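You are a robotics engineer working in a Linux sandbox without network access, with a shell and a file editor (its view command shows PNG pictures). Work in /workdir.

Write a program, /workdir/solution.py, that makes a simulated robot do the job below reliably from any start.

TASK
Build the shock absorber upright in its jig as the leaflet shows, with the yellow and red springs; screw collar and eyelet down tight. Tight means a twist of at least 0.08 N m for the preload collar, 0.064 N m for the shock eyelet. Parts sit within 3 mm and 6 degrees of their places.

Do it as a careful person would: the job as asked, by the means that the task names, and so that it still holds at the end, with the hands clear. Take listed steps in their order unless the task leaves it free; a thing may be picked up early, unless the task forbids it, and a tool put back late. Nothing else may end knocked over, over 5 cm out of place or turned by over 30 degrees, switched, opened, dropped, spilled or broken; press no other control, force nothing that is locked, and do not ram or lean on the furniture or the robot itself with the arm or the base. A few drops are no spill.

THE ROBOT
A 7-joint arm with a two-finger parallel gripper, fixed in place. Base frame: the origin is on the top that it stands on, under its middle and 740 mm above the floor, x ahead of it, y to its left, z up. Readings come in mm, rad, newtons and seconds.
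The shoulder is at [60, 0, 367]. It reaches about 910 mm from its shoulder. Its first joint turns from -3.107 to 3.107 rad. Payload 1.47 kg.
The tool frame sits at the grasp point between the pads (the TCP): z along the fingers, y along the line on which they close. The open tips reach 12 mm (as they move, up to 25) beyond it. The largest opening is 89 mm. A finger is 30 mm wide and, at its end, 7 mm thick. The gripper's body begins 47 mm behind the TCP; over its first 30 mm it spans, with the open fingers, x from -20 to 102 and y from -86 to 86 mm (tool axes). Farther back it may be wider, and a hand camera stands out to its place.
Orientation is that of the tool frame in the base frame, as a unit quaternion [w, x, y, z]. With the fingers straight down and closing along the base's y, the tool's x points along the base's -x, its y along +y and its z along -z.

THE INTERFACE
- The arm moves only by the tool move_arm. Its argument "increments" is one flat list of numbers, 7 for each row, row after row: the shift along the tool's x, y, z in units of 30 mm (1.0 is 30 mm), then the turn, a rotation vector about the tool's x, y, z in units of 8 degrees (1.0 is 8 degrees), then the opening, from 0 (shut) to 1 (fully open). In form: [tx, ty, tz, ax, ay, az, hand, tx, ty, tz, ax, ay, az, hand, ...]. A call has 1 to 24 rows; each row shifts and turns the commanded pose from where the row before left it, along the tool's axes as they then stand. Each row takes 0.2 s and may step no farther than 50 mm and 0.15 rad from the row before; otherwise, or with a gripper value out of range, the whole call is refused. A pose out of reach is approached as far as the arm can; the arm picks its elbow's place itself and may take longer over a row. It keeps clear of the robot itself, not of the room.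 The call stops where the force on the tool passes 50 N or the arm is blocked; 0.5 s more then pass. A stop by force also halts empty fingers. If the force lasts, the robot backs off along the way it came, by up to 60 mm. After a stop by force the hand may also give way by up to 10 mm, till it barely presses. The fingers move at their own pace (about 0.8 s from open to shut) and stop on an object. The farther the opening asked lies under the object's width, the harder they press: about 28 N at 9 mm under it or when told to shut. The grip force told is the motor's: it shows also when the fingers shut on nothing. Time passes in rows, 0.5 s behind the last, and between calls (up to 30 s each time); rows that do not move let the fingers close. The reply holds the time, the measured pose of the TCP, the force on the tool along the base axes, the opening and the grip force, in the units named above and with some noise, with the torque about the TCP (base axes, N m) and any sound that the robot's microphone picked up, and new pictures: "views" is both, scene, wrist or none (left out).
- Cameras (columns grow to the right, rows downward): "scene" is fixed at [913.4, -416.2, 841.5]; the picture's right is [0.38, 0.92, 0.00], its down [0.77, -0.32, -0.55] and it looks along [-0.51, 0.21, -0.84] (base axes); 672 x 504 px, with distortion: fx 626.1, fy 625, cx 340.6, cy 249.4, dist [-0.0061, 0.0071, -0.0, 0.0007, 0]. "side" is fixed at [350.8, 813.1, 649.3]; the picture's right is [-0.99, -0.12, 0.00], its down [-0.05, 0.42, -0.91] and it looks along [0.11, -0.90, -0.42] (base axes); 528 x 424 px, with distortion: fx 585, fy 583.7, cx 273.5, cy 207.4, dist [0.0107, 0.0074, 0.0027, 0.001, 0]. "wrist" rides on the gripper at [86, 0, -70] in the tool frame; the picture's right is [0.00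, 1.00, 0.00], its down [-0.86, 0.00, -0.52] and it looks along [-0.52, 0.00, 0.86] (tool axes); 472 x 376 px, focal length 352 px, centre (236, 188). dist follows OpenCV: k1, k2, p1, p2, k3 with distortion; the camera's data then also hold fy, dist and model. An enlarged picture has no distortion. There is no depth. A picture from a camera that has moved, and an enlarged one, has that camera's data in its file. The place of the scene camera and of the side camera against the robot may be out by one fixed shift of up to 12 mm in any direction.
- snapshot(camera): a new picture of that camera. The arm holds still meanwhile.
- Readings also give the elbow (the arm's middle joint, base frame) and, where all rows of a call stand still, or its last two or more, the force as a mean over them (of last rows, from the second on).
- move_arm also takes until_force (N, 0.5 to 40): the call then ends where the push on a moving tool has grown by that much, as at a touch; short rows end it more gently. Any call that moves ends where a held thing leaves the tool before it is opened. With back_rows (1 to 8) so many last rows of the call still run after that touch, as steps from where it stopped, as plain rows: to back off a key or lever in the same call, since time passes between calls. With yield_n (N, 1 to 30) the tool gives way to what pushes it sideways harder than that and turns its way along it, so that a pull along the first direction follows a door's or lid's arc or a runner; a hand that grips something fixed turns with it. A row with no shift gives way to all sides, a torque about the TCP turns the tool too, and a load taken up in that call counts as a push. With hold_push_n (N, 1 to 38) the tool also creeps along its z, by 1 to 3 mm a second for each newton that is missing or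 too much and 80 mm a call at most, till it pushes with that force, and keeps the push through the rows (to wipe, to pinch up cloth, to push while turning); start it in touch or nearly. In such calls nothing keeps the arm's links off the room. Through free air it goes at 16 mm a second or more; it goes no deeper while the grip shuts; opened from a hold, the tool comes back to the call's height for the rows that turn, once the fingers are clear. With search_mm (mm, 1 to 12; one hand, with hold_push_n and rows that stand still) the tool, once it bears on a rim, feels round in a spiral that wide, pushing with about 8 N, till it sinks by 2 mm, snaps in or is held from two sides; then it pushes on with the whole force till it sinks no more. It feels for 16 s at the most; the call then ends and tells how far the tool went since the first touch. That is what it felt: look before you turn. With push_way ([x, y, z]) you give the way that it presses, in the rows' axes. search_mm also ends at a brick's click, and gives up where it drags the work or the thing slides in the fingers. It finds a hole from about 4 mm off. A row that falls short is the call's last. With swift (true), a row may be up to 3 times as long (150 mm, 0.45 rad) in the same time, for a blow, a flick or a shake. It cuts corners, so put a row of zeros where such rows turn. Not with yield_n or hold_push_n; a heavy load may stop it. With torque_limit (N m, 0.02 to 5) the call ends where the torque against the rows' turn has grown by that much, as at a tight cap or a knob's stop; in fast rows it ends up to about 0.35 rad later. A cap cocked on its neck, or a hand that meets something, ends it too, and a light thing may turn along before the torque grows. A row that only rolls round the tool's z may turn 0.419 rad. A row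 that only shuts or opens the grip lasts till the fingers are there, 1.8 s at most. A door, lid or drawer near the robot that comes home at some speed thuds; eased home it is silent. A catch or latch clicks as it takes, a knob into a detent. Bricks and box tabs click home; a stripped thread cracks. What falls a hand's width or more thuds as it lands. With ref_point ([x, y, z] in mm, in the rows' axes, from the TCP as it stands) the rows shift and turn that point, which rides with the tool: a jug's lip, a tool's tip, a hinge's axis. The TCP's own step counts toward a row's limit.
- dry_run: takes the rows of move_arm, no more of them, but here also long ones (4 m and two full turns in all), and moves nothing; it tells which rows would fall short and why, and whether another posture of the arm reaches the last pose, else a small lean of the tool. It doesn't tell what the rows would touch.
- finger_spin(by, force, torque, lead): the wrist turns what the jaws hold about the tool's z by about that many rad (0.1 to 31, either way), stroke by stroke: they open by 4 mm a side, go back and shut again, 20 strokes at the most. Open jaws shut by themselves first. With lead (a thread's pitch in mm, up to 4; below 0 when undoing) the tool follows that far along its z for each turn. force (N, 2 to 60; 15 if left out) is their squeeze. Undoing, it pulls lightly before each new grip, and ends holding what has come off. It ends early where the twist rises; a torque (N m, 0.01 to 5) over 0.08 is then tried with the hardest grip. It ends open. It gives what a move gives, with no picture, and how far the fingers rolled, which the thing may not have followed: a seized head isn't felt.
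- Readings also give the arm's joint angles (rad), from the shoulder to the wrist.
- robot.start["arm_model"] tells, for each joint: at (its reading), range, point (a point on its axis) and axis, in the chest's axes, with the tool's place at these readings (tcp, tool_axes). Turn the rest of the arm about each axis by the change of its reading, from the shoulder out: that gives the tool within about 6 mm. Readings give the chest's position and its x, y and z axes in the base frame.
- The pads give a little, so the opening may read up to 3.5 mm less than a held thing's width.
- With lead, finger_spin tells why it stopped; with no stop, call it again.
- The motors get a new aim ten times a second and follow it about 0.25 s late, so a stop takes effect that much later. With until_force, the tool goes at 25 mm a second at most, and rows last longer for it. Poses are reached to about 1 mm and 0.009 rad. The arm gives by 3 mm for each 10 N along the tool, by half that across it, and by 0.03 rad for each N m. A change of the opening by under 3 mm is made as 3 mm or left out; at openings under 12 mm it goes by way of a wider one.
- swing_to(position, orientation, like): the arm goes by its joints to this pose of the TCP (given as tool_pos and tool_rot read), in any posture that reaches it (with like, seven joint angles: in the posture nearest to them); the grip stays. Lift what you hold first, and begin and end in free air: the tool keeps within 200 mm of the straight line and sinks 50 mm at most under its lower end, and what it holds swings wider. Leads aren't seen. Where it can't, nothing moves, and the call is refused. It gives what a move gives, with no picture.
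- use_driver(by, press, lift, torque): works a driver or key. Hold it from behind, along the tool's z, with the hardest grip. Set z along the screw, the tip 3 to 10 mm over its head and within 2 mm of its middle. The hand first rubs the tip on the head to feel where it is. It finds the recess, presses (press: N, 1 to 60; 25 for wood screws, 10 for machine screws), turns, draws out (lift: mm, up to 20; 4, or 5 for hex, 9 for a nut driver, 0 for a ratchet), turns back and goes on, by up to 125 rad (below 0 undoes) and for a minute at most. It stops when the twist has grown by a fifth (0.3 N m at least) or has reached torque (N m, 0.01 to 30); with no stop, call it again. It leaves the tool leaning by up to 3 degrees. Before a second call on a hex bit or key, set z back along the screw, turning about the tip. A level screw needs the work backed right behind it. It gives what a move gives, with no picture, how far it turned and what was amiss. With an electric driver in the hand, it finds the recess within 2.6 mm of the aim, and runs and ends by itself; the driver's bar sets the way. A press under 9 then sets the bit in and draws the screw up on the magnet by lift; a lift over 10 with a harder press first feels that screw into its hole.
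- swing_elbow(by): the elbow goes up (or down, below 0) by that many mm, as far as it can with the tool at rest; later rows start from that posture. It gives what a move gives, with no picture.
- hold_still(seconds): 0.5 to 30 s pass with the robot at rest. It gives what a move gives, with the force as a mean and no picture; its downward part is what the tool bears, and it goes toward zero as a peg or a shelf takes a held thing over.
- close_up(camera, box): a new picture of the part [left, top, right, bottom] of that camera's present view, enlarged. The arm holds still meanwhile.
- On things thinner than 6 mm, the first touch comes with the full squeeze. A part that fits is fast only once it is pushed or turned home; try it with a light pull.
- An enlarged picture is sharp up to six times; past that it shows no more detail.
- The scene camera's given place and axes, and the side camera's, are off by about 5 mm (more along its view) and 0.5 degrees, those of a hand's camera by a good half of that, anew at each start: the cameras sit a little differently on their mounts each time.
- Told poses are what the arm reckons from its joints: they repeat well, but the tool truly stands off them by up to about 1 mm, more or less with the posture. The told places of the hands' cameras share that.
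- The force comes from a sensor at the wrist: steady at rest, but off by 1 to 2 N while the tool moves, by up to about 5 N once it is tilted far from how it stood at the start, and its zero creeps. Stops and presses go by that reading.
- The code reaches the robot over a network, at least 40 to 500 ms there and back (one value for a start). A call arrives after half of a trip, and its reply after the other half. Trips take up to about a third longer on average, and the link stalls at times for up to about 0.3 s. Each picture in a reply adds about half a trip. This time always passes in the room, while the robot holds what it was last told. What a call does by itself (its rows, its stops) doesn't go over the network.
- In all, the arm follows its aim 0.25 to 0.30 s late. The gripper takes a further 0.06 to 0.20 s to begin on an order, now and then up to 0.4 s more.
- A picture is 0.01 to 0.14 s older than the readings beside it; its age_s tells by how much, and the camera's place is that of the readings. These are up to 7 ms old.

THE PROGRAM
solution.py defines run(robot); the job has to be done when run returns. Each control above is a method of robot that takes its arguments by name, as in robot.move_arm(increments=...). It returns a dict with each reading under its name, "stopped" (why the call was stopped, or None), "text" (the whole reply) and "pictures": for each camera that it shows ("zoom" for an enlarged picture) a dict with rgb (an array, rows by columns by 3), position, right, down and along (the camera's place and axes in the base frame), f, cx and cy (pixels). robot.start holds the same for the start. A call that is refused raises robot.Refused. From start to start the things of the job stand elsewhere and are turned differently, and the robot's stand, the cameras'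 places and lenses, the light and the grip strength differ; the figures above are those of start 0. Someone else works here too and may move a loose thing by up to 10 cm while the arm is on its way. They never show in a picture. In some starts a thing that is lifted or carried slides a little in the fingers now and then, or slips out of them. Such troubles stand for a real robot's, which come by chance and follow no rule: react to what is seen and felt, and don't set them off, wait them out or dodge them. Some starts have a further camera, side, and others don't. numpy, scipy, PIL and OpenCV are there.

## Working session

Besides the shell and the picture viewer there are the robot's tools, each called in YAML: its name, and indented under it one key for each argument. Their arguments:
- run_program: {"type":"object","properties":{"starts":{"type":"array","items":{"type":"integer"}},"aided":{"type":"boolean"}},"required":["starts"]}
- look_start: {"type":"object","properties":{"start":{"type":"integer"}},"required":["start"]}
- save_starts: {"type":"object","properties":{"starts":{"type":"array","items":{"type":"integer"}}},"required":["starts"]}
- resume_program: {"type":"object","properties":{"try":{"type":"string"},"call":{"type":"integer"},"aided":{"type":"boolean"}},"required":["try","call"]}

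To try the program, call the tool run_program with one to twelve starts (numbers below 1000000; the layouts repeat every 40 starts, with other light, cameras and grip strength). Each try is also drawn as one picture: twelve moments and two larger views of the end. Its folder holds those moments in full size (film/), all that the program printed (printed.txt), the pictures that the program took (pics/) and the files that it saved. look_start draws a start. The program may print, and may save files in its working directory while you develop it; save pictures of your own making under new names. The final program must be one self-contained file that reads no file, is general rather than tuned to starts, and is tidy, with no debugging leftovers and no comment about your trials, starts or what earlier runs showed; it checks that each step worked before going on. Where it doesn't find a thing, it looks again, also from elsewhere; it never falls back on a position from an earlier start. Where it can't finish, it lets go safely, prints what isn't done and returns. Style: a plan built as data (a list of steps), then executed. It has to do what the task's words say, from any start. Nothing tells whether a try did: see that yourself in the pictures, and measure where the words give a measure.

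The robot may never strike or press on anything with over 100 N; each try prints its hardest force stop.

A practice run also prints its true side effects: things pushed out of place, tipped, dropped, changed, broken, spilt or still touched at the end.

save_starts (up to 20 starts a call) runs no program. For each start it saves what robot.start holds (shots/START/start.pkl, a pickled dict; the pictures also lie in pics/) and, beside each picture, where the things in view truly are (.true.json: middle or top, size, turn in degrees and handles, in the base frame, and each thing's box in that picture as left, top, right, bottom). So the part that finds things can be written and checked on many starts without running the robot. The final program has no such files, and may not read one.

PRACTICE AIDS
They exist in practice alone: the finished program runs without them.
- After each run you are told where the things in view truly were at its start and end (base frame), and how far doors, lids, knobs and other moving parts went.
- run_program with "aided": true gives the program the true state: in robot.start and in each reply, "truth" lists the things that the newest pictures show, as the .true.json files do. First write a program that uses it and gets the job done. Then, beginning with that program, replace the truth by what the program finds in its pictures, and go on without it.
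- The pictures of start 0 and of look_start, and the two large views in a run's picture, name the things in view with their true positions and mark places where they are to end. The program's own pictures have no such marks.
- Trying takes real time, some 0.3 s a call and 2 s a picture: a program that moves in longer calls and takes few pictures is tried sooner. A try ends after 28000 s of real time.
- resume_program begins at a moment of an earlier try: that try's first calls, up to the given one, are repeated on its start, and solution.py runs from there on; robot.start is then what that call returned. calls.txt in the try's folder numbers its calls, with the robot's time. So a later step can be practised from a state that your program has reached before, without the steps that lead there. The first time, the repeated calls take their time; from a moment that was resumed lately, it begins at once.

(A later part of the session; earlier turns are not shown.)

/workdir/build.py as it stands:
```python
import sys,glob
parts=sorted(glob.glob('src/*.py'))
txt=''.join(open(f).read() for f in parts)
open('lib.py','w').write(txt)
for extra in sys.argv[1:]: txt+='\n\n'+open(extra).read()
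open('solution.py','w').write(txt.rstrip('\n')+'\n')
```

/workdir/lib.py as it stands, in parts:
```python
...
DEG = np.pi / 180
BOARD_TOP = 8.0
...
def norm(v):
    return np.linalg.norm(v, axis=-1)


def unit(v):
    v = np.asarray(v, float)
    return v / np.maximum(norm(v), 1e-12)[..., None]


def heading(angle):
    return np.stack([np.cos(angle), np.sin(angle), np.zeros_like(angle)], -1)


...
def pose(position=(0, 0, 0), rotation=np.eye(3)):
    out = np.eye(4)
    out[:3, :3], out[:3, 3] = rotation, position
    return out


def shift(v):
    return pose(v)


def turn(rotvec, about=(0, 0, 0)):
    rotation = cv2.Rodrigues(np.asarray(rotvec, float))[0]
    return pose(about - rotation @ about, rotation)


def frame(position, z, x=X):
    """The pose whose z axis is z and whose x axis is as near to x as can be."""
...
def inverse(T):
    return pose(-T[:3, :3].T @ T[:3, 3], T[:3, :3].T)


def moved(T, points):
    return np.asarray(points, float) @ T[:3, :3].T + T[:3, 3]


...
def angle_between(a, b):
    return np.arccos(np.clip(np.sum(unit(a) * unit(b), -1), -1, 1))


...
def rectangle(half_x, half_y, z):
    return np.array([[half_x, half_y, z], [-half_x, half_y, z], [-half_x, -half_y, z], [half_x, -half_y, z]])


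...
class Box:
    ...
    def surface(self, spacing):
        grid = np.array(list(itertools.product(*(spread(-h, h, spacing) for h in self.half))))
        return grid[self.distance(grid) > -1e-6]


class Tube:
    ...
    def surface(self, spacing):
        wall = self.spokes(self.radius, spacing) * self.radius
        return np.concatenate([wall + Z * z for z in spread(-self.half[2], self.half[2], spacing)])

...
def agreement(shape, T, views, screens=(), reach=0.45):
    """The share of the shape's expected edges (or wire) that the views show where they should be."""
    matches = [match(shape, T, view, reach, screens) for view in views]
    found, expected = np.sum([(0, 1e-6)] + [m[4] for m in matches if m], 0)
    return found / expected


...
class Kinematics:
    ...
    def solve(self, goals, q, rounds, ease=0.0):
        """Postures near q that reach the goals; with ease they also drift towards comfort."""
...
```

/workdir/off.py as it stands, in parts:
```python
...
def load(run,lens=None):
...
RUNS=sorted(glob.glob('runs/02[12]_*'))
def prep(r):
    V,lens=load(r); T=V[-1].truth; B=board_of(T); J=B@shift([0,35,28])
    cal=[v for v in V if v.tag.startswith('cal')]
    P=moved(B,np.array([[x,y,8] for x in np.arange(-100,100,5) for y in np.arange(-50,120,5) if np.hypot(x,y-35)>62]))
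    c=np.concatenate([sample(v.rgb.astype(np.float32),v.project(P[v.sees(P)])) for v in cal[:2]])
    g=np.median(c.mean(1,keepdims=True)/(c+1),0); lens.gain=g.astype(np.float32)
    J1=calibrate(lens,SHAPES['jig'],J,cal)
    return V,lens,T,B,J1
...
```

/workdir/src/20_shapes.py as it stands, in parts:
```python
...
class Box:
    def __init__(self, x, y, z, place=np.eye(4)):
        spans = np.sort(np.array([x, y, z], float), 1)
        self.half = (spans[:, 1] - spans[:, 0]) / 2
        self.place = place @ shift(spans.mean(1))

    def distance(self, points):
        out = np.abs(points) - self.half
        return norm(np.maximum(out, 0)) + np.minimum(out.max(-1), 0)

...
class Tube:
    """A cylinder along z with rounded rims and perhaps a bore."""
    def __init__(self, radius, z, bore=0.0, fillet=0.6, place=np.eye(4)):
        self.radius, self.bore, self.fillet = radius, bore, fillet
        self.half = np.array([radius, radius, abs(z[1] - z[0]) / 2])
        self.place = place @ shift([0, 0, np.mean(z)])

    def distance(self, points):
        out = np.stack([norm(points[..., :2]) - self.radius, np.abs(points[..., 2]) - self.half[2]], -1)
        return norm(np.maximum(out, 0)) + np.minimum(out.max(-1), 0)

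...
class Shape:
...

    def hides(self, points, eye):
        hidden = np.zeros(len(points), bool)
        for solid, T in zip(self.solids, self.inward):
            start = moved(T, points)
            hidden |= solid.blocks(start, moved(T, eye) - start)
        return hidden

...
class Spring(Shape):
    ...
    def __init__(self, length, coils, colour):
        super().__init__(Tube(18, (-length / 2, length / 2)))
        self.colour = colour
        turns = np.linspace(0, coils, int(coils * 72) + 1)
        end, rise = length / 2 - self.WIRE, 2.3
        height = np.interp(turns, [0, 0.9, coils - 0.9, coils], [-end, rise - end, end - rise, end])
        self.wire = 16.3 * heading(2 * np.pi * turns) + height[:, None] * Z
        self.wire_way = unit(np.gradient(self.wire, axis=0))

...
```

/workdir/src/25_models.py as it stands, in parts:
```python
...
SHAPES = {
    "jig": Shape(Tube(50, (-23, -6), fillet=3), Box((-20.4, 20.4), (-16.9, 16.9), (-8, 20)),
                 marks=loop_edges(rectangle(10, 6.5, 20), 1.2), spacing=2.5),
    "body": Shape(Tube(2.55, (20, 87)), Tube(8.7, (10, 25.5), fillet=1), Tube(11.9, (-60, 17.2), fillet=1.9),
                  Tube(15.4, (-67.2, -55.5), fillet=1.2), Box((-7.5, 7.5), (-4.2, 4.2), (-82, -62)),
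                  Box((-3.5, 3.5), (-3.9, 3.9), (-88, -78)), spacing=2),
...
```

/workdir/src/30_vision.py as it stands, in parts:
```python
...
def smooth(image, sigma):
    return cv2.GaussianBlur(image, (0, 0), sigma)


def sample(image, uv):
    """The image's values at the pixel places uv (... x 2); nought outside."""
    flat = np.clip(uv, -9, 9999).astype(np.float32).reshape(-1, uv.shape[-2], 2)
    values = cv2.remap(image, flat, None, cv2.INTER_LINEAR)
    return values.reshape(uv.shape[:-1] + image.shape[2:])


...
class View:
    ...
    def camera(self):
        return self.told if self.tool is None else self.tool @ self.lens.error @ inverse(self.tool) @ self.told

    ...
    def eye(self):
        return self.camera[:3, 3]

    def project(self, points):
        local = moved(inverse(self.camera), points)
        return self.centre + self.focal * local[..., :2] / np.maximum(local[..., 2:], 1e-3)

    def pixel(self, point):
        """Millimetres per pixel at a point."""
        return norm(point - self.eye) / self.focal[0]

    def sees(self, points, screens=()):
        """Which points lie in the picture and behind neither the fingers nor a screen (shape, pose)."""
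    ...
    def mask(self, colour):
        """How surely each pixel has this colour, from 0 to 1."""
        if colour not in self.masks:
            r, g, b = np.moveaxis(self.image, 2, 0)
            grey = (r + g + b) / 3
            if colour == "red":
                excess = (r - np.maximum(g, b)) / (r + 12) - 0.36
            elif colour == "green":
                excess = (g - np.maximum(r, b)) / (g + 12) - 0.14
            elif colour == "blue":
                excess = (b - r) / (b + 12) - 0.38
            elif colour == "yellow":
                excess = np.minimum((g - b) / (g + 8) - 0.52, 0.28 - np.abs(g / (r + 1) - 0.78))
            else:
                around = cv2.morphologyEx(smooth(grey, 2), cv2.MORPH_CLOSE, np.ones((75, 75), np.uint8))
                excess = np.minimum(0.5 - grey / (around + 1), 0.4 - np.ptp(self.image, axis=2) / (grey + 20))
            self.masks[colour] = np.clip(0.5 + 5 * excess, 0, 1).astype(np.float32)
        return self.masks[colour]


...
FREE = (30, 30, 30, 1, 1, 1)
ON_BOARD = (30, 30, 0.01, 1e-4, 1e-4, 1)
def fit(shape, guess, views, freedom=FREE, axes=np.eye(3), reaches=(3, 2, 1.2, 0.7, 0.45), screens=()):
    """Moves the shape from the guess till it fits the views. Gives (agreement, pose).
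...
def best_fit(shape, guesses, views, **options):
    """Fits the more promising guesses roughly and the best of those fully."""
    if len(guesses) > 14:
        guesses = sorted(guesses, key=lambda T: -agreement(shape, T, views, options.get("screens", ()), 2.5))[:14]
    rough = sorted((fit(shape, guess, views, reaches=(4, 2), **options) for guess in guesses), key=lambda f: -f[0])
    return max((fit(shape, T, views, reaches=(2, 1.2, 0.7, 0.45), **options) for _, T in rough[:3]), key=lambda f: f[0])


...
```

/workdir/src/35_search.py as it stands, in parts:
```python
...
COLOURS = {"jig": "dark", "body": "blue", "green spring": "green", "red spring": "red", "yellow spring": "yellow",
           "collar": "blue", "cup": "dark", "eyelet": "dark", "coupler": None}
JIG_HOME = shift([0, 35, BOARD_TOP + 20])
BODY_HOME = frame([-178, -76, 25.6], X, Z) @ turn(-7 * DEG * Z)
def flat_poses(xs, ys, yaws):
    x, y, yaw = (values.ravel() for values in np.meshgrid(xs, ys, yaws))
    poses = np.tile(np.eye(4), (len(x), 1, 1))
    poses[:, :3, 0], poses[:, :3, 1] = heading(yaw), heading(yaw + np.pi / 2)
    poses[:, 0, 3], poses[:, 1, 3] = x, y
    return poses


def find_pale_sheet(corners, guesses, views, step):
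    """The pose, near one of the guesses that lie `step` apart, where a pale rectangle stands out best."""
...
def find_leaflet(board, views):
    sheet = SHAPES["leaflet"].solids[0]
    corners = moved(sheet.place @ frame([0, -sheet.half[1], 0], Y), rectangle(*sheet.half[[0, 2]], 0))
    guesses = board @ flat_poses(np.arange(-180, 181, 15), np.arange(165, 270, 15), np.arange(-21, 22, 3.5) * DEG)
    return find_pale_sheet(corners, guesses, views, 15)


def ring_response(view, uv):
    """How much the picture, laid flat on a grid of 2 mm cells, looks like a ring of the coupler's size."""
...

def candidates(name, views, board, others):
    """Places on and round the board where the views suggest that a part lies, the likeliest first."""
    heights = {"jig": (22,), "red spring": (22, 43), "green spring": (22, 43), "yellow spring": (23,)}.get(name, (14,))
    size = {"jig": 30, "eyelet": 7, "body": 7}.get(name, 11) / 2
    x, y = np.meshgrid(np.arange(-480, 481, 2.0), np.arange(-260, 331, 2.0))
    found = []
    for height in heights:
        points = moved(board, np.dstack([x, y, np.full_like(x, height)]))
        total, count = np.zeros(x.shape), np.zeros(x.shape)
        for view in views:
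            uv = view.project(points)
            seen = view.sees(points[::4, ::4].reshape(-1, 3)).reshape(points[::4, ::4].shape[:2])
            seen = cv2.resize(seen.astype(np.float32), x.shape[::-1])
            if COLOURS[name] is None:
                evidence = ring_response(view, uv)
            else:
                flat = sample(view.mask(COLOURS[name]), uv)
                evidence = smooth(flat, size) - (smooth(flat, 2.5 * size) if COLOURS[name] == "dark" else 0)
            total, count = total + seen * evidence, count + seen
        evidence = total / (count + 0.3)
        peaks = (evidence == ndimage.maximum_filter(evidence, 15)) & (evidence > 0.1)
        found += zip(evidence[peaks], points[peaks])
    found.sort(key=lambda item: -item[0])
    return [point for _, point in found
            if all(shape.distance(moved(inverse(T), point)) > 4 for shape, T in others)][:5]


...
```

```bash
cd /workdir; python3 - <<'E'
s=open('src/30_vision.py').read()
s=s.replace('''                excess = np.minimum((g - b) / (g + 8) - 0.52, 0.28 - np.abs(g / (r + 1) - 0.78))
            else:
                around = cv2.morphologyEx(smooth(grey, 2), cv2.MORPH_CLOSE, np.ones((75, 75), np.uint8))
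                excess = np.minimum(0.5 - grey / (around + 1), 0.4 - np.ptp(self.image, axis=2) / (grey + 20))
''','''                yellowness = (g - b) / (g + 8)
                around = cv2.morphologyEx(smooth(yellowness, 2), cv2.MORPH_OPEN, np.ones((25, 25), np.uint8))
                excess = np.minimum(yellowness - 0.34 - 0.6 * np.clip(around, 0, 0.3), 0.26 - np.abs(g / (r + 1) - 0.82))
            else:
                excess = np.minimum(0.56 - grey / np.percentile(grey, 85), 0.29 - np.ptp(self.image, axis=2) / (grey + 20))
''')
open('src/30_vision.py','w').write(s)
s=open('src/35_search.py').read()
i=s.index('def candidates(')
s=s[:i]+'''def candidates(name, views, board, screens):
    """Places on and round the board where the views suggest that a part lies, the likeliest first."""
    colour, (height, size) = COLOURS[name], BLOBS.get(name, (13, 11))
    x, y = np.meshgrid(np.arange(-480, 481, 2.0), np.arange(-260, 331, 2.0))
    points = moved(board, np.dstack([x, y, np.full_like(x, height)]))
    coarse = points[::3, ::3]
    total, count = np.zeros(x.shape), np.zeros(x.shape)
    for view in views:
        seen = view.sees(coarse.reshape(-1, 3), screens).reshape(coarse.shape[:2]).astype(np.float32)
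        seen = cv2.resize(cv2.erode(seen, None) if colour in ("dark", None) else seen, x.shape[::-1])
        uv = view.project(points)
        total += seen * (sample(view.mask(colour), uv) if colour else ring_response(view, uv))
        count += seen
    evidence = total / (count + 0.2)
    if colour:
        evidence = smooth(evidence, size / 2) - (smooth(evidence, size) if colour == "dark" else 0)
    peaks = (evidence == ndimage.maximum_filter(evidence, 21)) & (evidence > max(0.04, 0.3 * evidence.max()))
    return list(points[peaks][np.argsort(-evidence[peaks])][:4])


def middle_of_colour(colour, point, radius, views):
    """The middle of the pixels of a colour round a point, as the views place it."""
    for _ in range(4):
        H, g = 0.02 * np.eye(3), 0.02 * point
        for view in views:
            pixels = np.argwhere(view.mask(colour) > 0.5)[:, ::-1]
            pixels = pixels[norm(pixels - view.project(point)) < radius / view.pixel(point)]
            if len(pixels) > 20:
                ray = view.camera[:3, :3] @ unit([*(np.percentile(pixels, [2, 98], 0).mean(0) - view.centre) / view.focal, 1])
                across = np.eye(3) - np.outer(ray, ray)
                H, g = H + across, g + across @ view.eye
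        point = np.linalg.solve(H, g)
    return point


def guesses_at(name, point, any_way_up=False):
    """The ways in which a part may rest with its middle (the body: its cap) at about this point."""
    def leaning(lean, count, span=2 * np.pi):
        return [np.sin(lean * DEG) * heading(a) + np.cos(lean * DEG) * Z for a in np.arange(count) * span / count]

    if name == "jig":
        return [frame([*point[:2], BOARD_TOP + 20], Z, way) for way in leaning(90, 12, np.pi)]
    if name == "body":
        return [frame(point, way, Z) @ shift(back * Z) for way in leaning(92, 60) for back in (62, 70)]
    if name == "eyelet":
        return [frame(point, way, np.cross(Z, way)) @ shift(-2 * Z) for way in leaning(92, 14)]
    if isinstance(SHAPES[name], Spring):
        axes = [Z, *leaning(20, 6), *leaning(50, 10), *leaning(72, 12), *leaning(90, 8, np.pi)]
        return [frame(point, axis, [0.3, 0.5, 0.8]) @ turn(phase * Z) for axis in axes for phase in (0, 2.1, 4.2)]
    axes = [Z, *leaning(25, 6)]
    if any_way_up:
        axes += [-axis for axis in axes] + leaning(90, 12)
    return [frame(point, axis) for axis in axes]


def has_its_colour(name, T, views):
    if name == "body" or isinstance(SHAPES[name], Spring):
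        return True
    points = moved(T, 0.85 * SHAPES[name].surface(4))

    def share(colour):
        values = [sample(view.mask(colour), view.project(points[seen])) for view in views
                  for seen in [view.sees(points)] if seen.any()]
        return np.concatenate(values).mean() if values else 0.0

    if COLOURS[name]:
        return share(COLOURS[name]) > 0.4
    return share("dark") < 0.7 and all(share(colour) < 0.3 for colour in ("blue", "yellow", "red", "green"))


def recognise(name, point, views, screens=(), expected=None, any_way_up=False):
    """The best (agreement, pose) for a part near a point; the agreement is nought for the wrong colour."""
    shape = SHAPES[name]
    views = sorted((view for view in views if view.sees(point[None], screens)[0]),
                   key=lambda view: norm(view.project(point) - view.centre))[:3]
    if not views:
        return 0.0, pose(point)
    options = dict(screens=screens, freedom=ON_BOARD if name == "jig" else FREE if len(views) > 1 else (30, 30, 1.5, 1, 1, 1))
    if isinstance(shape, Spring):
        point = middle_of_colour(shape.colour, point, norm(shape.high) + 6, views)
    fits = [] if expected is None else [fit(shape, expected, views, **options)]
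    if not fits or name not in ("jig", "body") or fits[0][0] < SURE:
        fits.append(best_fit(shape, guesses_at(name, point, any_way_up), views, **options))
    score, T = max(fits, key=lambda found: found[0])
    if isinstance(shape, Spring):
        phases = [T @ turn(phase * Z) for phase in np.arange(6) * np.pi / 3]
        score, T = max((score, T), best_fit(shape, phases, views, **options), key=lambda found: found[0])
    lowest = moved(T, shape.surface(4))[:, 2].min()
    return score * (has_its_colour(name, T, views) and lowest > -8), T
'''
s=s.replace('''JIG_HOME =''','''BLOBS = {"jig": (22, 30), "body": (24, 7), "green spring": (36, 24), "red spring": (36, 24), "yellow spring": (24, 16),
         "eyelet": (12, 8)}
SURE = 0.55
JIG_HOME =''')
open('src/35_search.py','w').write(s)
E
python3 build.py; cat > tmp/c.py <<'E'
import sys; sys.path.insert(0,'.')
from off import *
GT=pickle.load(open('tmp/gt.pkl','rb'))
for r in RUNS[int(sys.argv[1])::2]:
    V,lens,T,B,J=prep(r)
    S=[v for v in V if v.tag.startswith('sur')]
    sc,B=find_pale_sheet(rectangle(280,150,BOARD_TOP),B@flat_poses(np.arange(-24,25,8),np.arange(-24,25,8),np.arange(-2,3)*0.03),S,8)
    ls,L=find_leaflet(B,[V[0]]+S)
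    others=[(SHAPES['jig'],J),(SHAPES['leaflet'],L),(SHAPES['stand'],np.eye(4))]
    line=r[-7:]
    for n in ['body','green spring','red spring','yellow spring','collar','cup','eyelet','coupler']:
        t0=time.time(); C=candidates(n,S,B,others)
        if n=='body': res=[recognise(n,(B@BODY_HOME)[:3,3],S,others,B@BODY_HOME)]
        else: res=[recognise(n,p,S,others) for p in C[:3]]
        t2=time.time()
        c=np.array(T[n]['centre'])
        line+='\n  %-7s'%n[:7]+'%.1fs '%(t2-t0)+' | '.join('s%.2f e%3.0f t%2.0f'%(s,norm(P[:3,3]-c),np.degrees(angle_between(P[:3,2],Z))) for (s,P) in res)+' T%d'%T[n]['tilt']
        if res:
            P=max(res,key=lambda f:f[0])[1]
            CV=[v for v in V if v.tag[:-1]==n]
            if CV:
                s,Q=recognise(n,P[:3,3],CV,others,P)
                line+='  close %.2f e%.1f t%2.0f'%(s,norm(Q[:3,3]-c),np.degrees(angle_between(Q[:3,2],Z)))
            others.append((SHAPES[n],P))
    print(line)
E
cat > par.sh <<'E'
#!/bin/bash
(OMP_NUM_THREADS=1 python3 $1 0 > tmp/c0.txt 2>&1 & OMP_NUM_THREADS=1 python3 $1 1 > tmp/c1.txt 2>&1; wait); cat tmp/c0.txt tmp/c1.txt
E
chmod +x par.sh; ./par.sh tmp/c.py
```

```text
start16
  body   0.4s s0.66 e  1 t89 T90  close 0.75 e0.3 t90
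  green s4.0s s0.95 e  0 t 0 T0
  red spr4.0s s0.91 e  1 t 0 T0  close 0.95 e0.5 t 0
  yellow 2.9s s0.76 e  2 t 1 T0  close 0.97 e0.6 t 0
  collar 0.9s s0.49 e  6 t33 | s0.00 e104 t 0 T0  close 0.89 e0.9 t 0
  cup    2.8s s0.77 e  0 t 4 | s0.45 e 73 t46 | s0.58 e101 t17 T0  close 0.78 e0.5 t 1
  eyelet 3.3s s0.76 e  0 t96 | s0.00 e420 t82 | s0.44 e 86 t80 T94  close 0.75 e0.2 t96
  coupler2.4s s0.00 e 86 t12 | s0.00 e439 t31 | s0.71 e  2 t31 T27  close 0.84 e0.8 t28
start40
  body   0.3s s0.66 e  1 t90 T90  close 0.73 e0.4 t90
  green s3.7s s0.94 e  1 t 0 T0
  red spr3.6s s0.86 e  1 t 0 T0  close 0.94 e0.3 t 0
  yellow 2.8s s0.77 e  1 t15 T16  close 0.98 e0.6 t16
  collar 0.8s s0.72 e  2 t 1 | s0.00 e457 t 0 T0  close 0.89 e0.5 t 0
  cup    2.0s s0.75 e  1 t 4 | s0.49 e183 t55 | s0.20 e254 t37 T0  close 0.87 e0.7 t 2
  eyelet 2.8s s0.78 e  1 t95 | s0.44 e305 t86 | s0.28 e384 t57 T94  close 0.88 e1.0 t95
  coupler3.1s s0.69 e  1 t 3 | s0.00 e322 t 7 | s0.00 e351 t33 T0  close 0.86 e0.9 t 0
start48
  body   0.3s s0.69 e  1 t90 T90  close 0.68 e1.1 t90
  green s3.9s s0.96 e  1 t 0 T0
  red spr2.9s s0.97 e  1 t50 T49  close 0.95 e0.4 t50
  yellow 2.5s s0.83 e  1 t 1 T0  close 0.98 e1.2 t 0
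  collar 0.7s s0.70 e  1 t 3 | s0.00 e326 t 0 T0  close 0.91 e0.9 t 0
  cup    2.0s s0.79 e  1 t 4 | s0.00 e221 t43 | s0.31 e356 t65 T0  close 0.86 e0.6 t 2
  eyelet 2.4s s0.77 e  2 t92 | s0.00 e181 t81 | s0.37 e559 t117 T94  close 0.90 e0.7 t95
  coupler2.6s s0.70 e  0 t 3 | s0.00 e175 t10 | s0.00 e298 t25 T0  close 0.85 e0.4 t 0
start52
  body   0.3s s0.69 e  1 t90 T90  close 0.72 e1.0 t90
  green s4.0s s0.96 e  1 t 0 T0
  red spr2.8s s0.00 e 37 t68 T90  close 0.96 e0.6 t90
  yellow 2.9s s0.95 e  1 t 0 T0  close 0.98 e0.7 t 0
  collar 0.8s s0.75 e  1 t17 | s0.00 e371 t 0 T16  close 0.88 e0.6 t16
  cup    2.4s s0.83 e  1 t 6 | s0.52 e 83 t40 | s0.00 e249 t 9 T0  close 0.89 e0.4 t 1
  eyelet 3.2s s0.83 e  1 t94 | s0.00 e216 t106 | s0.60 e441 t85 T94  close 0.92 e0.8 t95
  coupler2.5s s0.70 e  1 t 3 | s0.00 e 99 t15 | s0.00 e333 t16 T0  close 0.87 e0.6 t 1
start60
  body   0.3s s0.63 e  1 t89 T90  close 0.73 e0.6 t90
  green s3.9s s0.91 e  3 t 1 T0
  red spr2.5s s0.80 e  2 t90 T90  close 0.95 e0.7 t90
  yellow 2.9s s0.86 e  2 t 1 T0  close 0.97 e0.2 t 0
  collar 0.8s s0.44 e  6 t29 | s0.00 e 82 t 0 T0  close 0.87 e0.5 t 0
  cup    2.6s s0.76 e  1 t 5 | s0.49 e154 t57 | s0.55 e224 t19 T0  close 0.87 e0.2 t 2
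  eyelet 3.4s s0.82 e  1 t92 | s0.00 e142 t86 | s0.42 e322 t84 T94  close 0.93 e0.5 t95
  coupler2.4s s0.63 e  1 t 3 | s0.00 e229 t25 | s0.00 e307 t32 T0  close 0.85 e0.2 t 0
start67
  body   0.3s s0.67 e  1 t89 T90  close 0.71 e0.3 t90
  green s3.7s s0.99 e  2 t 0 T0
  red spr2.5s s0.95 e  2 t 0 T0  close 0.95 e0.5 t 0
  yellow 2.0s s0.96 e  1 t 2 T0  close 0.98 e0.2 t 0
  collar 0.9s s0.74 e  1 t22 | s0.00 e376 t 0 T22  close 0.83 e0.9 t22
  cup    2.7s s0.77 e  1 t 3 | s0.51 e295 t57 | s0.00 e 70 t26 T0  close 0.85 e0.3 t 1
  eyelet 3.3s s0.86 e  1 t94 | s0.58 e228 t85 | s0.41 e319 t80 T94  close 0.92 e0.7 t95
  coupler2.9s s0.00 e332 t 4 | s0.00 e326 t25 | s0.00 e361 t22 T31  close 0.00 e332.5 t 0
start74
  body   0.3s s0.67 e  4 t91 T90  close 0.67 e2.1 t90
  green s4.2s s0.98 e  2 t 1 T0
  red spr3.9s s0.90 e  3 t 0 T0  close 0.95 e2.1 t 0
  yellow 2.9s s0.75 e  4 t14 T14  close 0.98 e2.4 t13
  collar 0.9s s0.71 e  3 t 5 | s0.00 e389 t 0 T0  close 0.87 e2.0 t 1
  cup    2.3s s0.73 e  3 t31 | s0.46 e300 t44 | s0.67 e355 t11 T30  close 0.88 e2.4 t32
  eyelet 2.6s s0.85 e  2 t98 | s0.41 e195 t92 | s0.33 e176 t85 T99  close 0.86 e1.9 t99
  coupler2.9s s0.70 e  3 t 6 | s0.00 e194 t 4 | s0.00 e273 t21 T0  close 0.86 e2.1 t 1
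_start3
  body   0.4s s0.63 e  1 t90 T90  close 0.67 e0.5 t90
  green s3.9s s0.97 e  3 t 1 T0
  red spr3.6s s0.86 e  1 t 0 T0  close 0.95 e0.5 t 0
  yellow 2.3s s1.00 e  0 t19 T20  close 0.98 e0.8 t20
  collar 1.1s s0.64 e  2 t11 | s0.00 e340 t57 T0  close 0.88 e0.4 t 0
  cup    2.7s s0.76 e  0 t 5 | s0.48 e277 t55 | s0.00 e117 t11 T0  close 0.76 e0.2 t 1
  eyelet 2.9s s0.59 e  2 t98 | s0.00 e184 t98 | s0.29 e115 t120 T79  close 0.68 e0.7 t79
  coupler2.6s s0.63 e  1 t 4 | s0.00 e133 t19 | s0.00 e202 t19 T0  close 0.81 e0.1 t 0
start41
  body   0.3s s0.69 e  1 t90 T90  close 0.71 e0.5 t90
  green s3.8s s0.99 e  0 t 1 T0
  red spr2.5s s0.98 e  1 t 1 T0  close 0.95 e0.5 t 0
  yellow 1.8s s0.81 e  3 t17 T17  close 0.98 e1.0 t18
  collar 1.3s s0.53 e  5 t30 | s0.00 e 63 t 0 T0  close 0.91 e1.2 t 0
  cup    2.4s s0.81 e  1 t 3 | s0.50 e252 t61 | s0.00 e329 t22 T0  close 0.88 e0.7 t 3
  eyelet 3.4s s0.85 e  1 t94 | s0.00 e103 t87 | s0.55 e382 t90 T94  close 0.94 e0.4 t95
  coupler2.7s s0.72 e  1 t 1 | s0.00 e369 t 2 | s0.00 e240 t13 T0  close 0.85 e0.7 t 1
start49
  body   0.3s s0.73 e  2 t90 T90  close 0.71 e0.5 t90
  green s4.2s s0.99 e  2 t 1 T0
  red spr2.7s s0.99 e  2 t100 T79  close 0.96 e1.5 t79
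  yellow 2.9s s0.99 e  1 t 2 T0  close 0.98 e0.7 t 1
  collar 0.8s s0.55 e  6 t27 | s0.00 e339 t 0 T0  close 0.91 e1.1 t 1
  cup    2.5s s0.83 e  2 t 3 | s0.52 e285 t67 | s0.00 e326 t19 T0  close 0.89 e0.5 t 2
  eyelet 3.5s s0.48 e  2 t101 | s0.00 e110 t84 | s0.63 e311 t90 T94  close 0.00 e310.9 t 0
  coupler2.5s s0.73 e  1 t 5 | s0.00 e174 t 9 | s0.00 e375 t29 T0  close 0.84 e0.4 t 1
start53
  body   0.3s s0.67 e  2 t90 T90  close 0.68 e1.8 t90
  green s3.9s s0.96 e  3 t 1 T0
  red spr4.0s s0.90 e  3 t 0 T0  close 0.96 e1.3 t 0
  yellow 2.8s s0.93 e  2 t 1 T0  close 0.98 e2.8 t 0
  collar 0.9s s0.46 e  6 t33 | s0.00 e 81 t 0 T0  close 0.79 e1.7 t 1
  cup    1.9s s0.72 e  2 t32 | s0.54 e108 t42 | s0.00 e256 t49 T29  close 0.81 e1.3 t31
  eyelet 3.0s s0.80 e  3 t93 | s0.34 e362 t68 | s0.45 e184 t75 T94  close 0.89 e1.3 t96
  coupler2.8s s0.00 e150 t16 | s0.00 e356 t29 | s0.00 e427 t36 T34  close 0.00 e150.2 t 0
start66
  body   0.3s s0.73 e  2 t90 T90  close 0.66 e2.2 t90
  green s3.7s s0.96 e  3 t 1 T0
  red spr4.1s s0.91 e  2 t 1 T0  close 0.95 e0.9 t 0
  yellow 2.7s s0.82 e  2 t 1 T0  close 0.98 e1.4 t 1
  collar 0.8s s0.51 e  8 t26 | s0.00 e 85 t 0 T0  close 0.71 e2.0 t 6
  cup    2.0s s0.74 e  2 t 2 | s0.51 e128 t58 | s0.23 e124 t15 T0  close 0.83 e1.1 t 1
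  eyelet 2.6s s0.81 e  3 t93 | s0.37 e134 t98 | s0.00 e385 t80 T94  close 0.90 e1.4 t96
  coupler2.5s s0.72 e  2 t 1 | s0.00 e178 t17 | s0.00 e251 t11 T0  close 0.87 e1.1 t 0
start72
  body   0.3s s0.62 e  1 t89 T90  close 0.67 e0.7 t90
  green s4.1s s0.96 e  3 t 1 T0
  red spr3.7s s0.88 e  3 t 0 T0  close 0.96 e0.5 t 1
  yellow 2.7s s0.73 e  1 t 0 T0  close 0.97 e0.8 t 1
  collar 0.5s s0.73 e  2 t 4 | s0.00 e225 t 0 T0  close 0.87 e0.4 t 0
  cup    2.3s s0.75 e  2 t 5 | s0.43 e 61 t53 | s0.40 e225 t47 T0  close 0.82 e0.8 t 3
  eyelet 2.2s s0.68 e  1 t111 | s0.29 e182 t70 | s0.48 e475 t90 T108  close 0.90 e0.8 t109
  coupler2.7s s0.61 e  3 t 4 | s0.00 e122 t 5 | s0.00 e453 t16 T0  close 0.82 e0.4 t 0
start76
  body   0.4s s0.73 e  1 t89 T90  close 0.73 e0.6 t90
  green s4.1s s0.97 e  2 t 0 T0
  red spr2.8s s0.89 e  2 t90 T90  close 0.95 e0.5 t90
  yellow 3.2s s0.94 e  1 t18 T18  close 0.99 e0.4 t19
  collar 0.6s s0.52 e  5 t30 | s0.00 e 76 t 0 T0  close 0.88 e0.6 t 1
  cup    2.4s s0.72 e  1 t30 | s0.45 e295 t48 | s0.24 e426 t59 T29  close 0.84 e0.5 t29
  eyelet 2.1s s0.80 e  1 t98 | s0.34 e238 t93 | s0.40 e406 t117 T94  close 0.87 e0.7 t95
  coupler2.5s s0.70 e  0 t 9 | s0.00 e234 t22 | s0.00 e421 t31 T0  close 0.83 e0.5 t 0
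```

```bash
cd /workdir; python3 - <<'E'
s=open('src/20_shapes.py').read()
s=s.replace('''        super().__init__(Tube(18, (-length / 2, length / 2)))''','''        super().__init__(Tube(18, (-length / 2, length / 2), bore=14.6))''')
s=s.replace('''
    def hides(self, points, eye):
        return np.zeros(len(points), bool)
''','')
open('src/20_shapes.py','w').write(s)
s=open('src/35_search.py').read()
s=s.replace('''         "eyelet": (12, 8)}''','''         "collar": (13, 16), "eyelet": (12, 8)}''')
s=s.replace('''    return list(points[peaks][np.argsort(-evidence[peaks])][:4])''','''    places = points[peaks][np.argsort(-evidence[peaks])]
    return [point for point in places if all(shape.distance(moved(inverse(T), point)) > 5 for shape, T in screens)][:4]''')
s=s.replace('''    evidence = total / (count + 0.2)''','''    evidence = total / (count + 0.5)''')
s=s.replace('''    if isinstance(shape, Spring):
        point = middle_of_colour(shape.colour, point, norm(shape.high) + 6, views)''','''    if name == "collar" or isinstance(shape, Spring):
        point = middle_of_colour(COLOURS[name], point, norm(shape.high) + 5, views)''')
open('src/35_search.py','w').write(s)
E
python3 build.py; sed -i "s/for n in \['body','green spring'/for n in ['body','green spring'/; s/line+='\\\\n  %-7s'/if n in ('collar','coupler','eyelet'): line+='\\\\n  %-7s'/; s/line+='  close/if n in ('collar','coupler','eyelet'): line+='  close/" tmp/c.py; ./par.sh tmp/c.py
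```

```text
start16
  collar 1.0s s0.68 e  2 t 2 T0  close 0.89 e0.9 t 0
  eyelet 3.2s s0.76 e  0 t96 | s0.13 e111 t107 | s0.47 e503 t116 T94  close 0.75 e0.2 t96
  coupler0.9s s0.71 e  2 t31 T27  close 0.84 e0.8 t28
start40
  collar 0.9s s0.73 e  1 t 1 T0  close 0.89 e0.5 t 0
  eyelet 3.2s s0.78 e  1 t95 | s0.15 e338 t81 | s0.00 e159 t93 T94  close 0.88 e1.0 t95
  coupler1.4s s0.69 e  1 t 3 | s0.45 e501 t57 T0  close 0.86 e0.9 t 0
start48
  collar 0.9s s0.70 e  1 t 3 T0  close 0.91 e0.9 t 0
  eyelet 3.0s s0.77 e  2 t92 | s0.00 e181 t81 | s0.37 e559 t117 T94  close 0.90 e0.7 t95
  coupler1.4s s0.70 e  0 t 3 T0  close 0.85 e0.4 t 0
start52
  collar 1.4s s0.76 e  1 t17 T16  close 0.88 e0.6 t16
  eyelet 3.4s s0.83 e  1 t94 | s0.00 e216 t106 | s0.60 e441 t85 T94  close 0.92 e0.8 t95
  coupler2.7s s0.70 e  1 t 3 | s0.00 e307 t16 | s0.00 e138 t33 T0  close 0.87 e0.6 t 1
start60
  collar 0.8s s0.69 e  4 t10 T0  close 0.87 e0.5 t 0
  eyelet 2.6s s0.82 e  1 t92 | s0.14 e358 t56 | s0.56 e171 t89 T94  close 0.93 e0.5 t95
  coupler2.0s s0.63 e  1 t 3 | s0.20 e184 t19 T0  close 0.85 e0.2 t 0
start67
  collar 1.0s s0.74 e  1 t22 T22  close 0.83 e1.0 t22
  eyelet 2.6s s0.86 e  1 t94 | s0.55 e227 t107 | s0.44 e519 t131 T94  close 0.92 e0.7 t95
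  coupler2.8s s0.70 e  2 t36 | s0.00 e345 t51 | s0.40 e 98 t52 T31  close 0.85 e0.6 t31
start74
  collar 1.0s s0.69 e  3 t 2 | s0.00 e389 t 0 T0  close 0.87 e2.0 t 1
  eyelet 3.2s s0.85 e  2 t98 | s0.41 e195 t92 | s0.59 e444 t97 T99  close 0.86 e1.9 t99
  coupler1.9s s0.70 e  3 t 6 | s0.31 e413 t26 | s0.32 e435 t83 T0  close 0.86 e2.1 t 1
_start3
  collar 1.0s s0.69 e  1 t 3 T0  close 0.88 e0.4 t 0
  eyelet 2.9s s0.59 e  2 t98 | s0.00 e184 t98 | s0.28 e106 t51 T79  close 0.68 e0.7 t79
  coupler1.8s s0.63 e  1 t 4 | s0.28 e208 t34 T0  close 0.81 e0.1 t 0
start41
  collar 0.8s s0.75 e  2 t 1 T0  close 0.91 e1.2 t 0
  eyelet 3.5s s0.85 e  1 t94 | s0.00 e103 t87 | s0.55 e383 t99 T94  close 0.94 e0.4 t95
  coupler2.3s s0.72 e  1 t 1 | s0.46 e576 t29 | s0.26 e311 t19 T0  close 0.85 e0.7 t 1
start49
  collar 0.9s s0.75 e  1 t 1 T0  close 0.92 e1.2 t 0
  eyelet 3.5s s0.48 e  2 t101 | s0.00 e110 t84 | s0.63 e311 t90 T94  close 0.00 e310.9 t 0
  coupler2.4s s0.73 e  1 t 5 | s0.42 e111 t47 T0  close 0.84 e0.4 t 1
start53
  collar 0.9s s0.70 e  2 t 1 T0  close 0.79 e1.7 t 1
  eyelet 3.5s s0.80 e  3 t93 | s0.00 e352 t78 | s0.45 e184 t75 T94  close 0.89 e1.3 t96
  coupler2.9s s0.76 e  3 t39 | s0.27 e 38 t33 | s0.24 e108 t25 T34  close 0.77 e1.4 t34
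start66
  collar 0.8s s0.70 e  2 t 1 T0  close 0.89 e1.1 t 1
  eyelet 2.1s s0.81 e  3 t93 | s0.37 e134 t98 | s0.25 e 91 t118 T94  close 0.90 e1.4 t96
  coupler1.2s s0.72 e  2 t 1 T0  close 0.87 e1.1 t 0
start72
  collar 0.7s s0.71 e  1 t 2 T0  close 0.87 e0.4 t 0
  eyelet 2.6s s0.68 e  1 t111 | s0.21 e234 t67 | s0.29 e182 t70 T108  close 0.90 e0.8 t109
  coupler3.0s s0.61 e  3 t 4 | s0.24 e440 t24 | s0.00 e401 t23 T0  close 0.82 e0.4 t 0
start76
  collar 0.7s s0.73 e  1 t 2 T0  close 0.88 e0.6 t 1
  eyelet 3.4s s0.80 e  1 t98 | s0.32 e241 t80 | s0.55 e252 t116 T94  close 0.87 e0.7 t95
  coupler2.1s s0.70 e  0 t 9 | s0.23 e200 t33 T0  close 0.83 e0.5 t 0
```

```bash
cd /workdir; cat > tmp/f.py <<'E'
import sys; sys.path.insert(0,'.')
from off import *
GT=pickle.load(open('tmp/gt.pkl','rb'))
for r in RUNS[int(sys.argv[1])::2]:
    V,lens,T,B,J=prep(r)
    line=r[-7:]
    for n,others in (('eyelet',['eyelet','cup','body']),('cup',['cup','eyelet','coupler']),('coupler',['coupler','cup','yellow spring','body']),('collar',['collar','body'])):
        line+=' |'+n[:3]
        for o in others:
            CV=[v for v in V if v.tag[:-1]==o]
            p=GT[r][o][:3,3]+[3,2,0] if o!='body' else moved(GT[r][o],[0,0,-62])
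            s,Q=recognise(n,p,CV,(),None,True)
            line+=' %.2f(%.2f)'%(s,min(agreement(SHAPES[n],Q,[v]) for v in CV))+('F' if o==n and n in('cup','collar') and Q[2,2]<0 else '')
    print(line)
E
./par.sh tmp/f.py
```

```text
start16 |eye 0.75(0.68) 0.40(0.37) 0.00(0.40) |cup 0.78(0.77) 0.45(0.42) 0.00(0.71) |cou 0.84(0.80) 0.00(0.40) 0.00(0.63) 0.00(0.32) |col 0.89(0.88) 0.38(0.35)
start40 |eye 0.88(0.87) 0.41(0.38) 0.00(0.38) |cup 0.87(0.85) 0.44(0.43) 0.63(0.63) |cou 0.86(0.86) 0.00(0.45) 0.00(0.53) 0.00(0.28) |col 0.89(0.88) 0.41(0.40)
start48 |eye 0.90(0.89) 0.40(0.39) 0.00(0.27) |cup 0.86(0.85) 0.00(0.41) 0.63(0.62) |cou 0.85(0.84) 0.00(0.41) 0.00(0.54) 0.00(0.40) |col 0.91(0.91) 0.36(0.35)
start52 |eye 0.92(0.92) 0.36(0.36) 0.00(0.35) |cup 0.89(0.88) 0.44(0.44) 0.64(0.62) |cou 0.87(0.85) 0.00(0.40) 0.00(0.64) 0.00(0.40) |col 0.88(0.86) 0.38(0.37)
start60 |eye 0.93(0.92) 0.41(0.40) 0.00(0.33) |cup 0.87(0.85) 0.48(0.46) 0.65(0.60) |cou 0.85(0.83) 0.00(0.44) 0.00(0.58) 0.00(0.25) |col 0.87(0.86) 0.36(0.34)
start67 |eye 0.92(0.90) 0.41(0.37) 0.00(0.40) |cup 0.85(0.84) 0.46(0.46) 0.00(0.68) |cou 0.85(0.81) 0.00(0.53) 0.00(0.58) 0.00(0.41) |col 0.83(0.83) 0.38(0.38)
start74 |eye 0.86(0.85) 0.42(0.38) 0.00(0.33) |cup 0.87(0.84) 0.41(0.36) 0.66(0.60) |cou 0.86(0.83) 0.00(0.54) 0.00(0.58) 0.00(0.34) |col 0.87(0.86) 0.42(0.33)
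_start3 |eye 0.65(0.53) 0.40(0.40) 0.00(0.24) |cup 0.73(0.67) 0.00(0.45) 0.60(0.58) |cou 0.81(0.78) 0.00(0.39) 0.00(0.47) 0.00(0.32) |col 0.88(0.88) 0.35(0.34)
start41 |eye 0.94(0.93) 0.42(0.41) 0.00(0.38) |cup 0.88(0.86) 0.47(0.45) 0.60(0.59) |cou 0.85(0.85) 0.00(0.44) 0.00(0.53) 0.00(0.36) |col 0.91(0.91) 0.30(0.18)
start49 |eye 0.91(0.89) 0.39(0.36) 0.00(0.36) |cup 0.89(0.88) 0.48(0.48) 0.62(0.61) |cou 0.83(0.80) 0.00(0.44) 0.00(0.63) 0.00(0.43) |col 0.91(0.90) 0.45(0.42)
start53 |eye 0.89(0.87) 0.43(0.43) 0.00(0.33) |cup 0.80(0.74) 0.43(0.43) 0.00(0.65) |cou 0.77(0.76) 0.00(0.50) 0.00(0.57) 0.00(0.29) |col 0.79(0.78) 0.35(0.33)
start66 |eye 0.90(0.90) 0.37(0.28) 0.00(0.42) |cup 0.84(0.82) 0.42(0.36) 0.67(0.67) |cou 0.86(0.83) 0.00(0.44) 0.00(0.65) 0.00(0.37) |col 0.89(0.88) 0.51(0.36)
start72 |eye 0.90(0.89) 0.40(0.38) 0.00(0.31) |cup 0.83(0.82) 0.00(0.43) 0.59(0.58) |cou 0.82(0.80) 0.00(0.43) 0.00(0.49) 0.00(0.28) |col 0.87(0.87) 0.39(0.30)
start76 |eye 0.87(0.86) 0.39(0.37) 0.00(0.38) |cup 0.85(0.84) 0.49(0.47) 0.63(0.57) |cou 0.83(0.81) 0.00(0.37) 0.00(0.56) 0.00(0.34) |col 0.88(0.88) 0.44(0.40)
```

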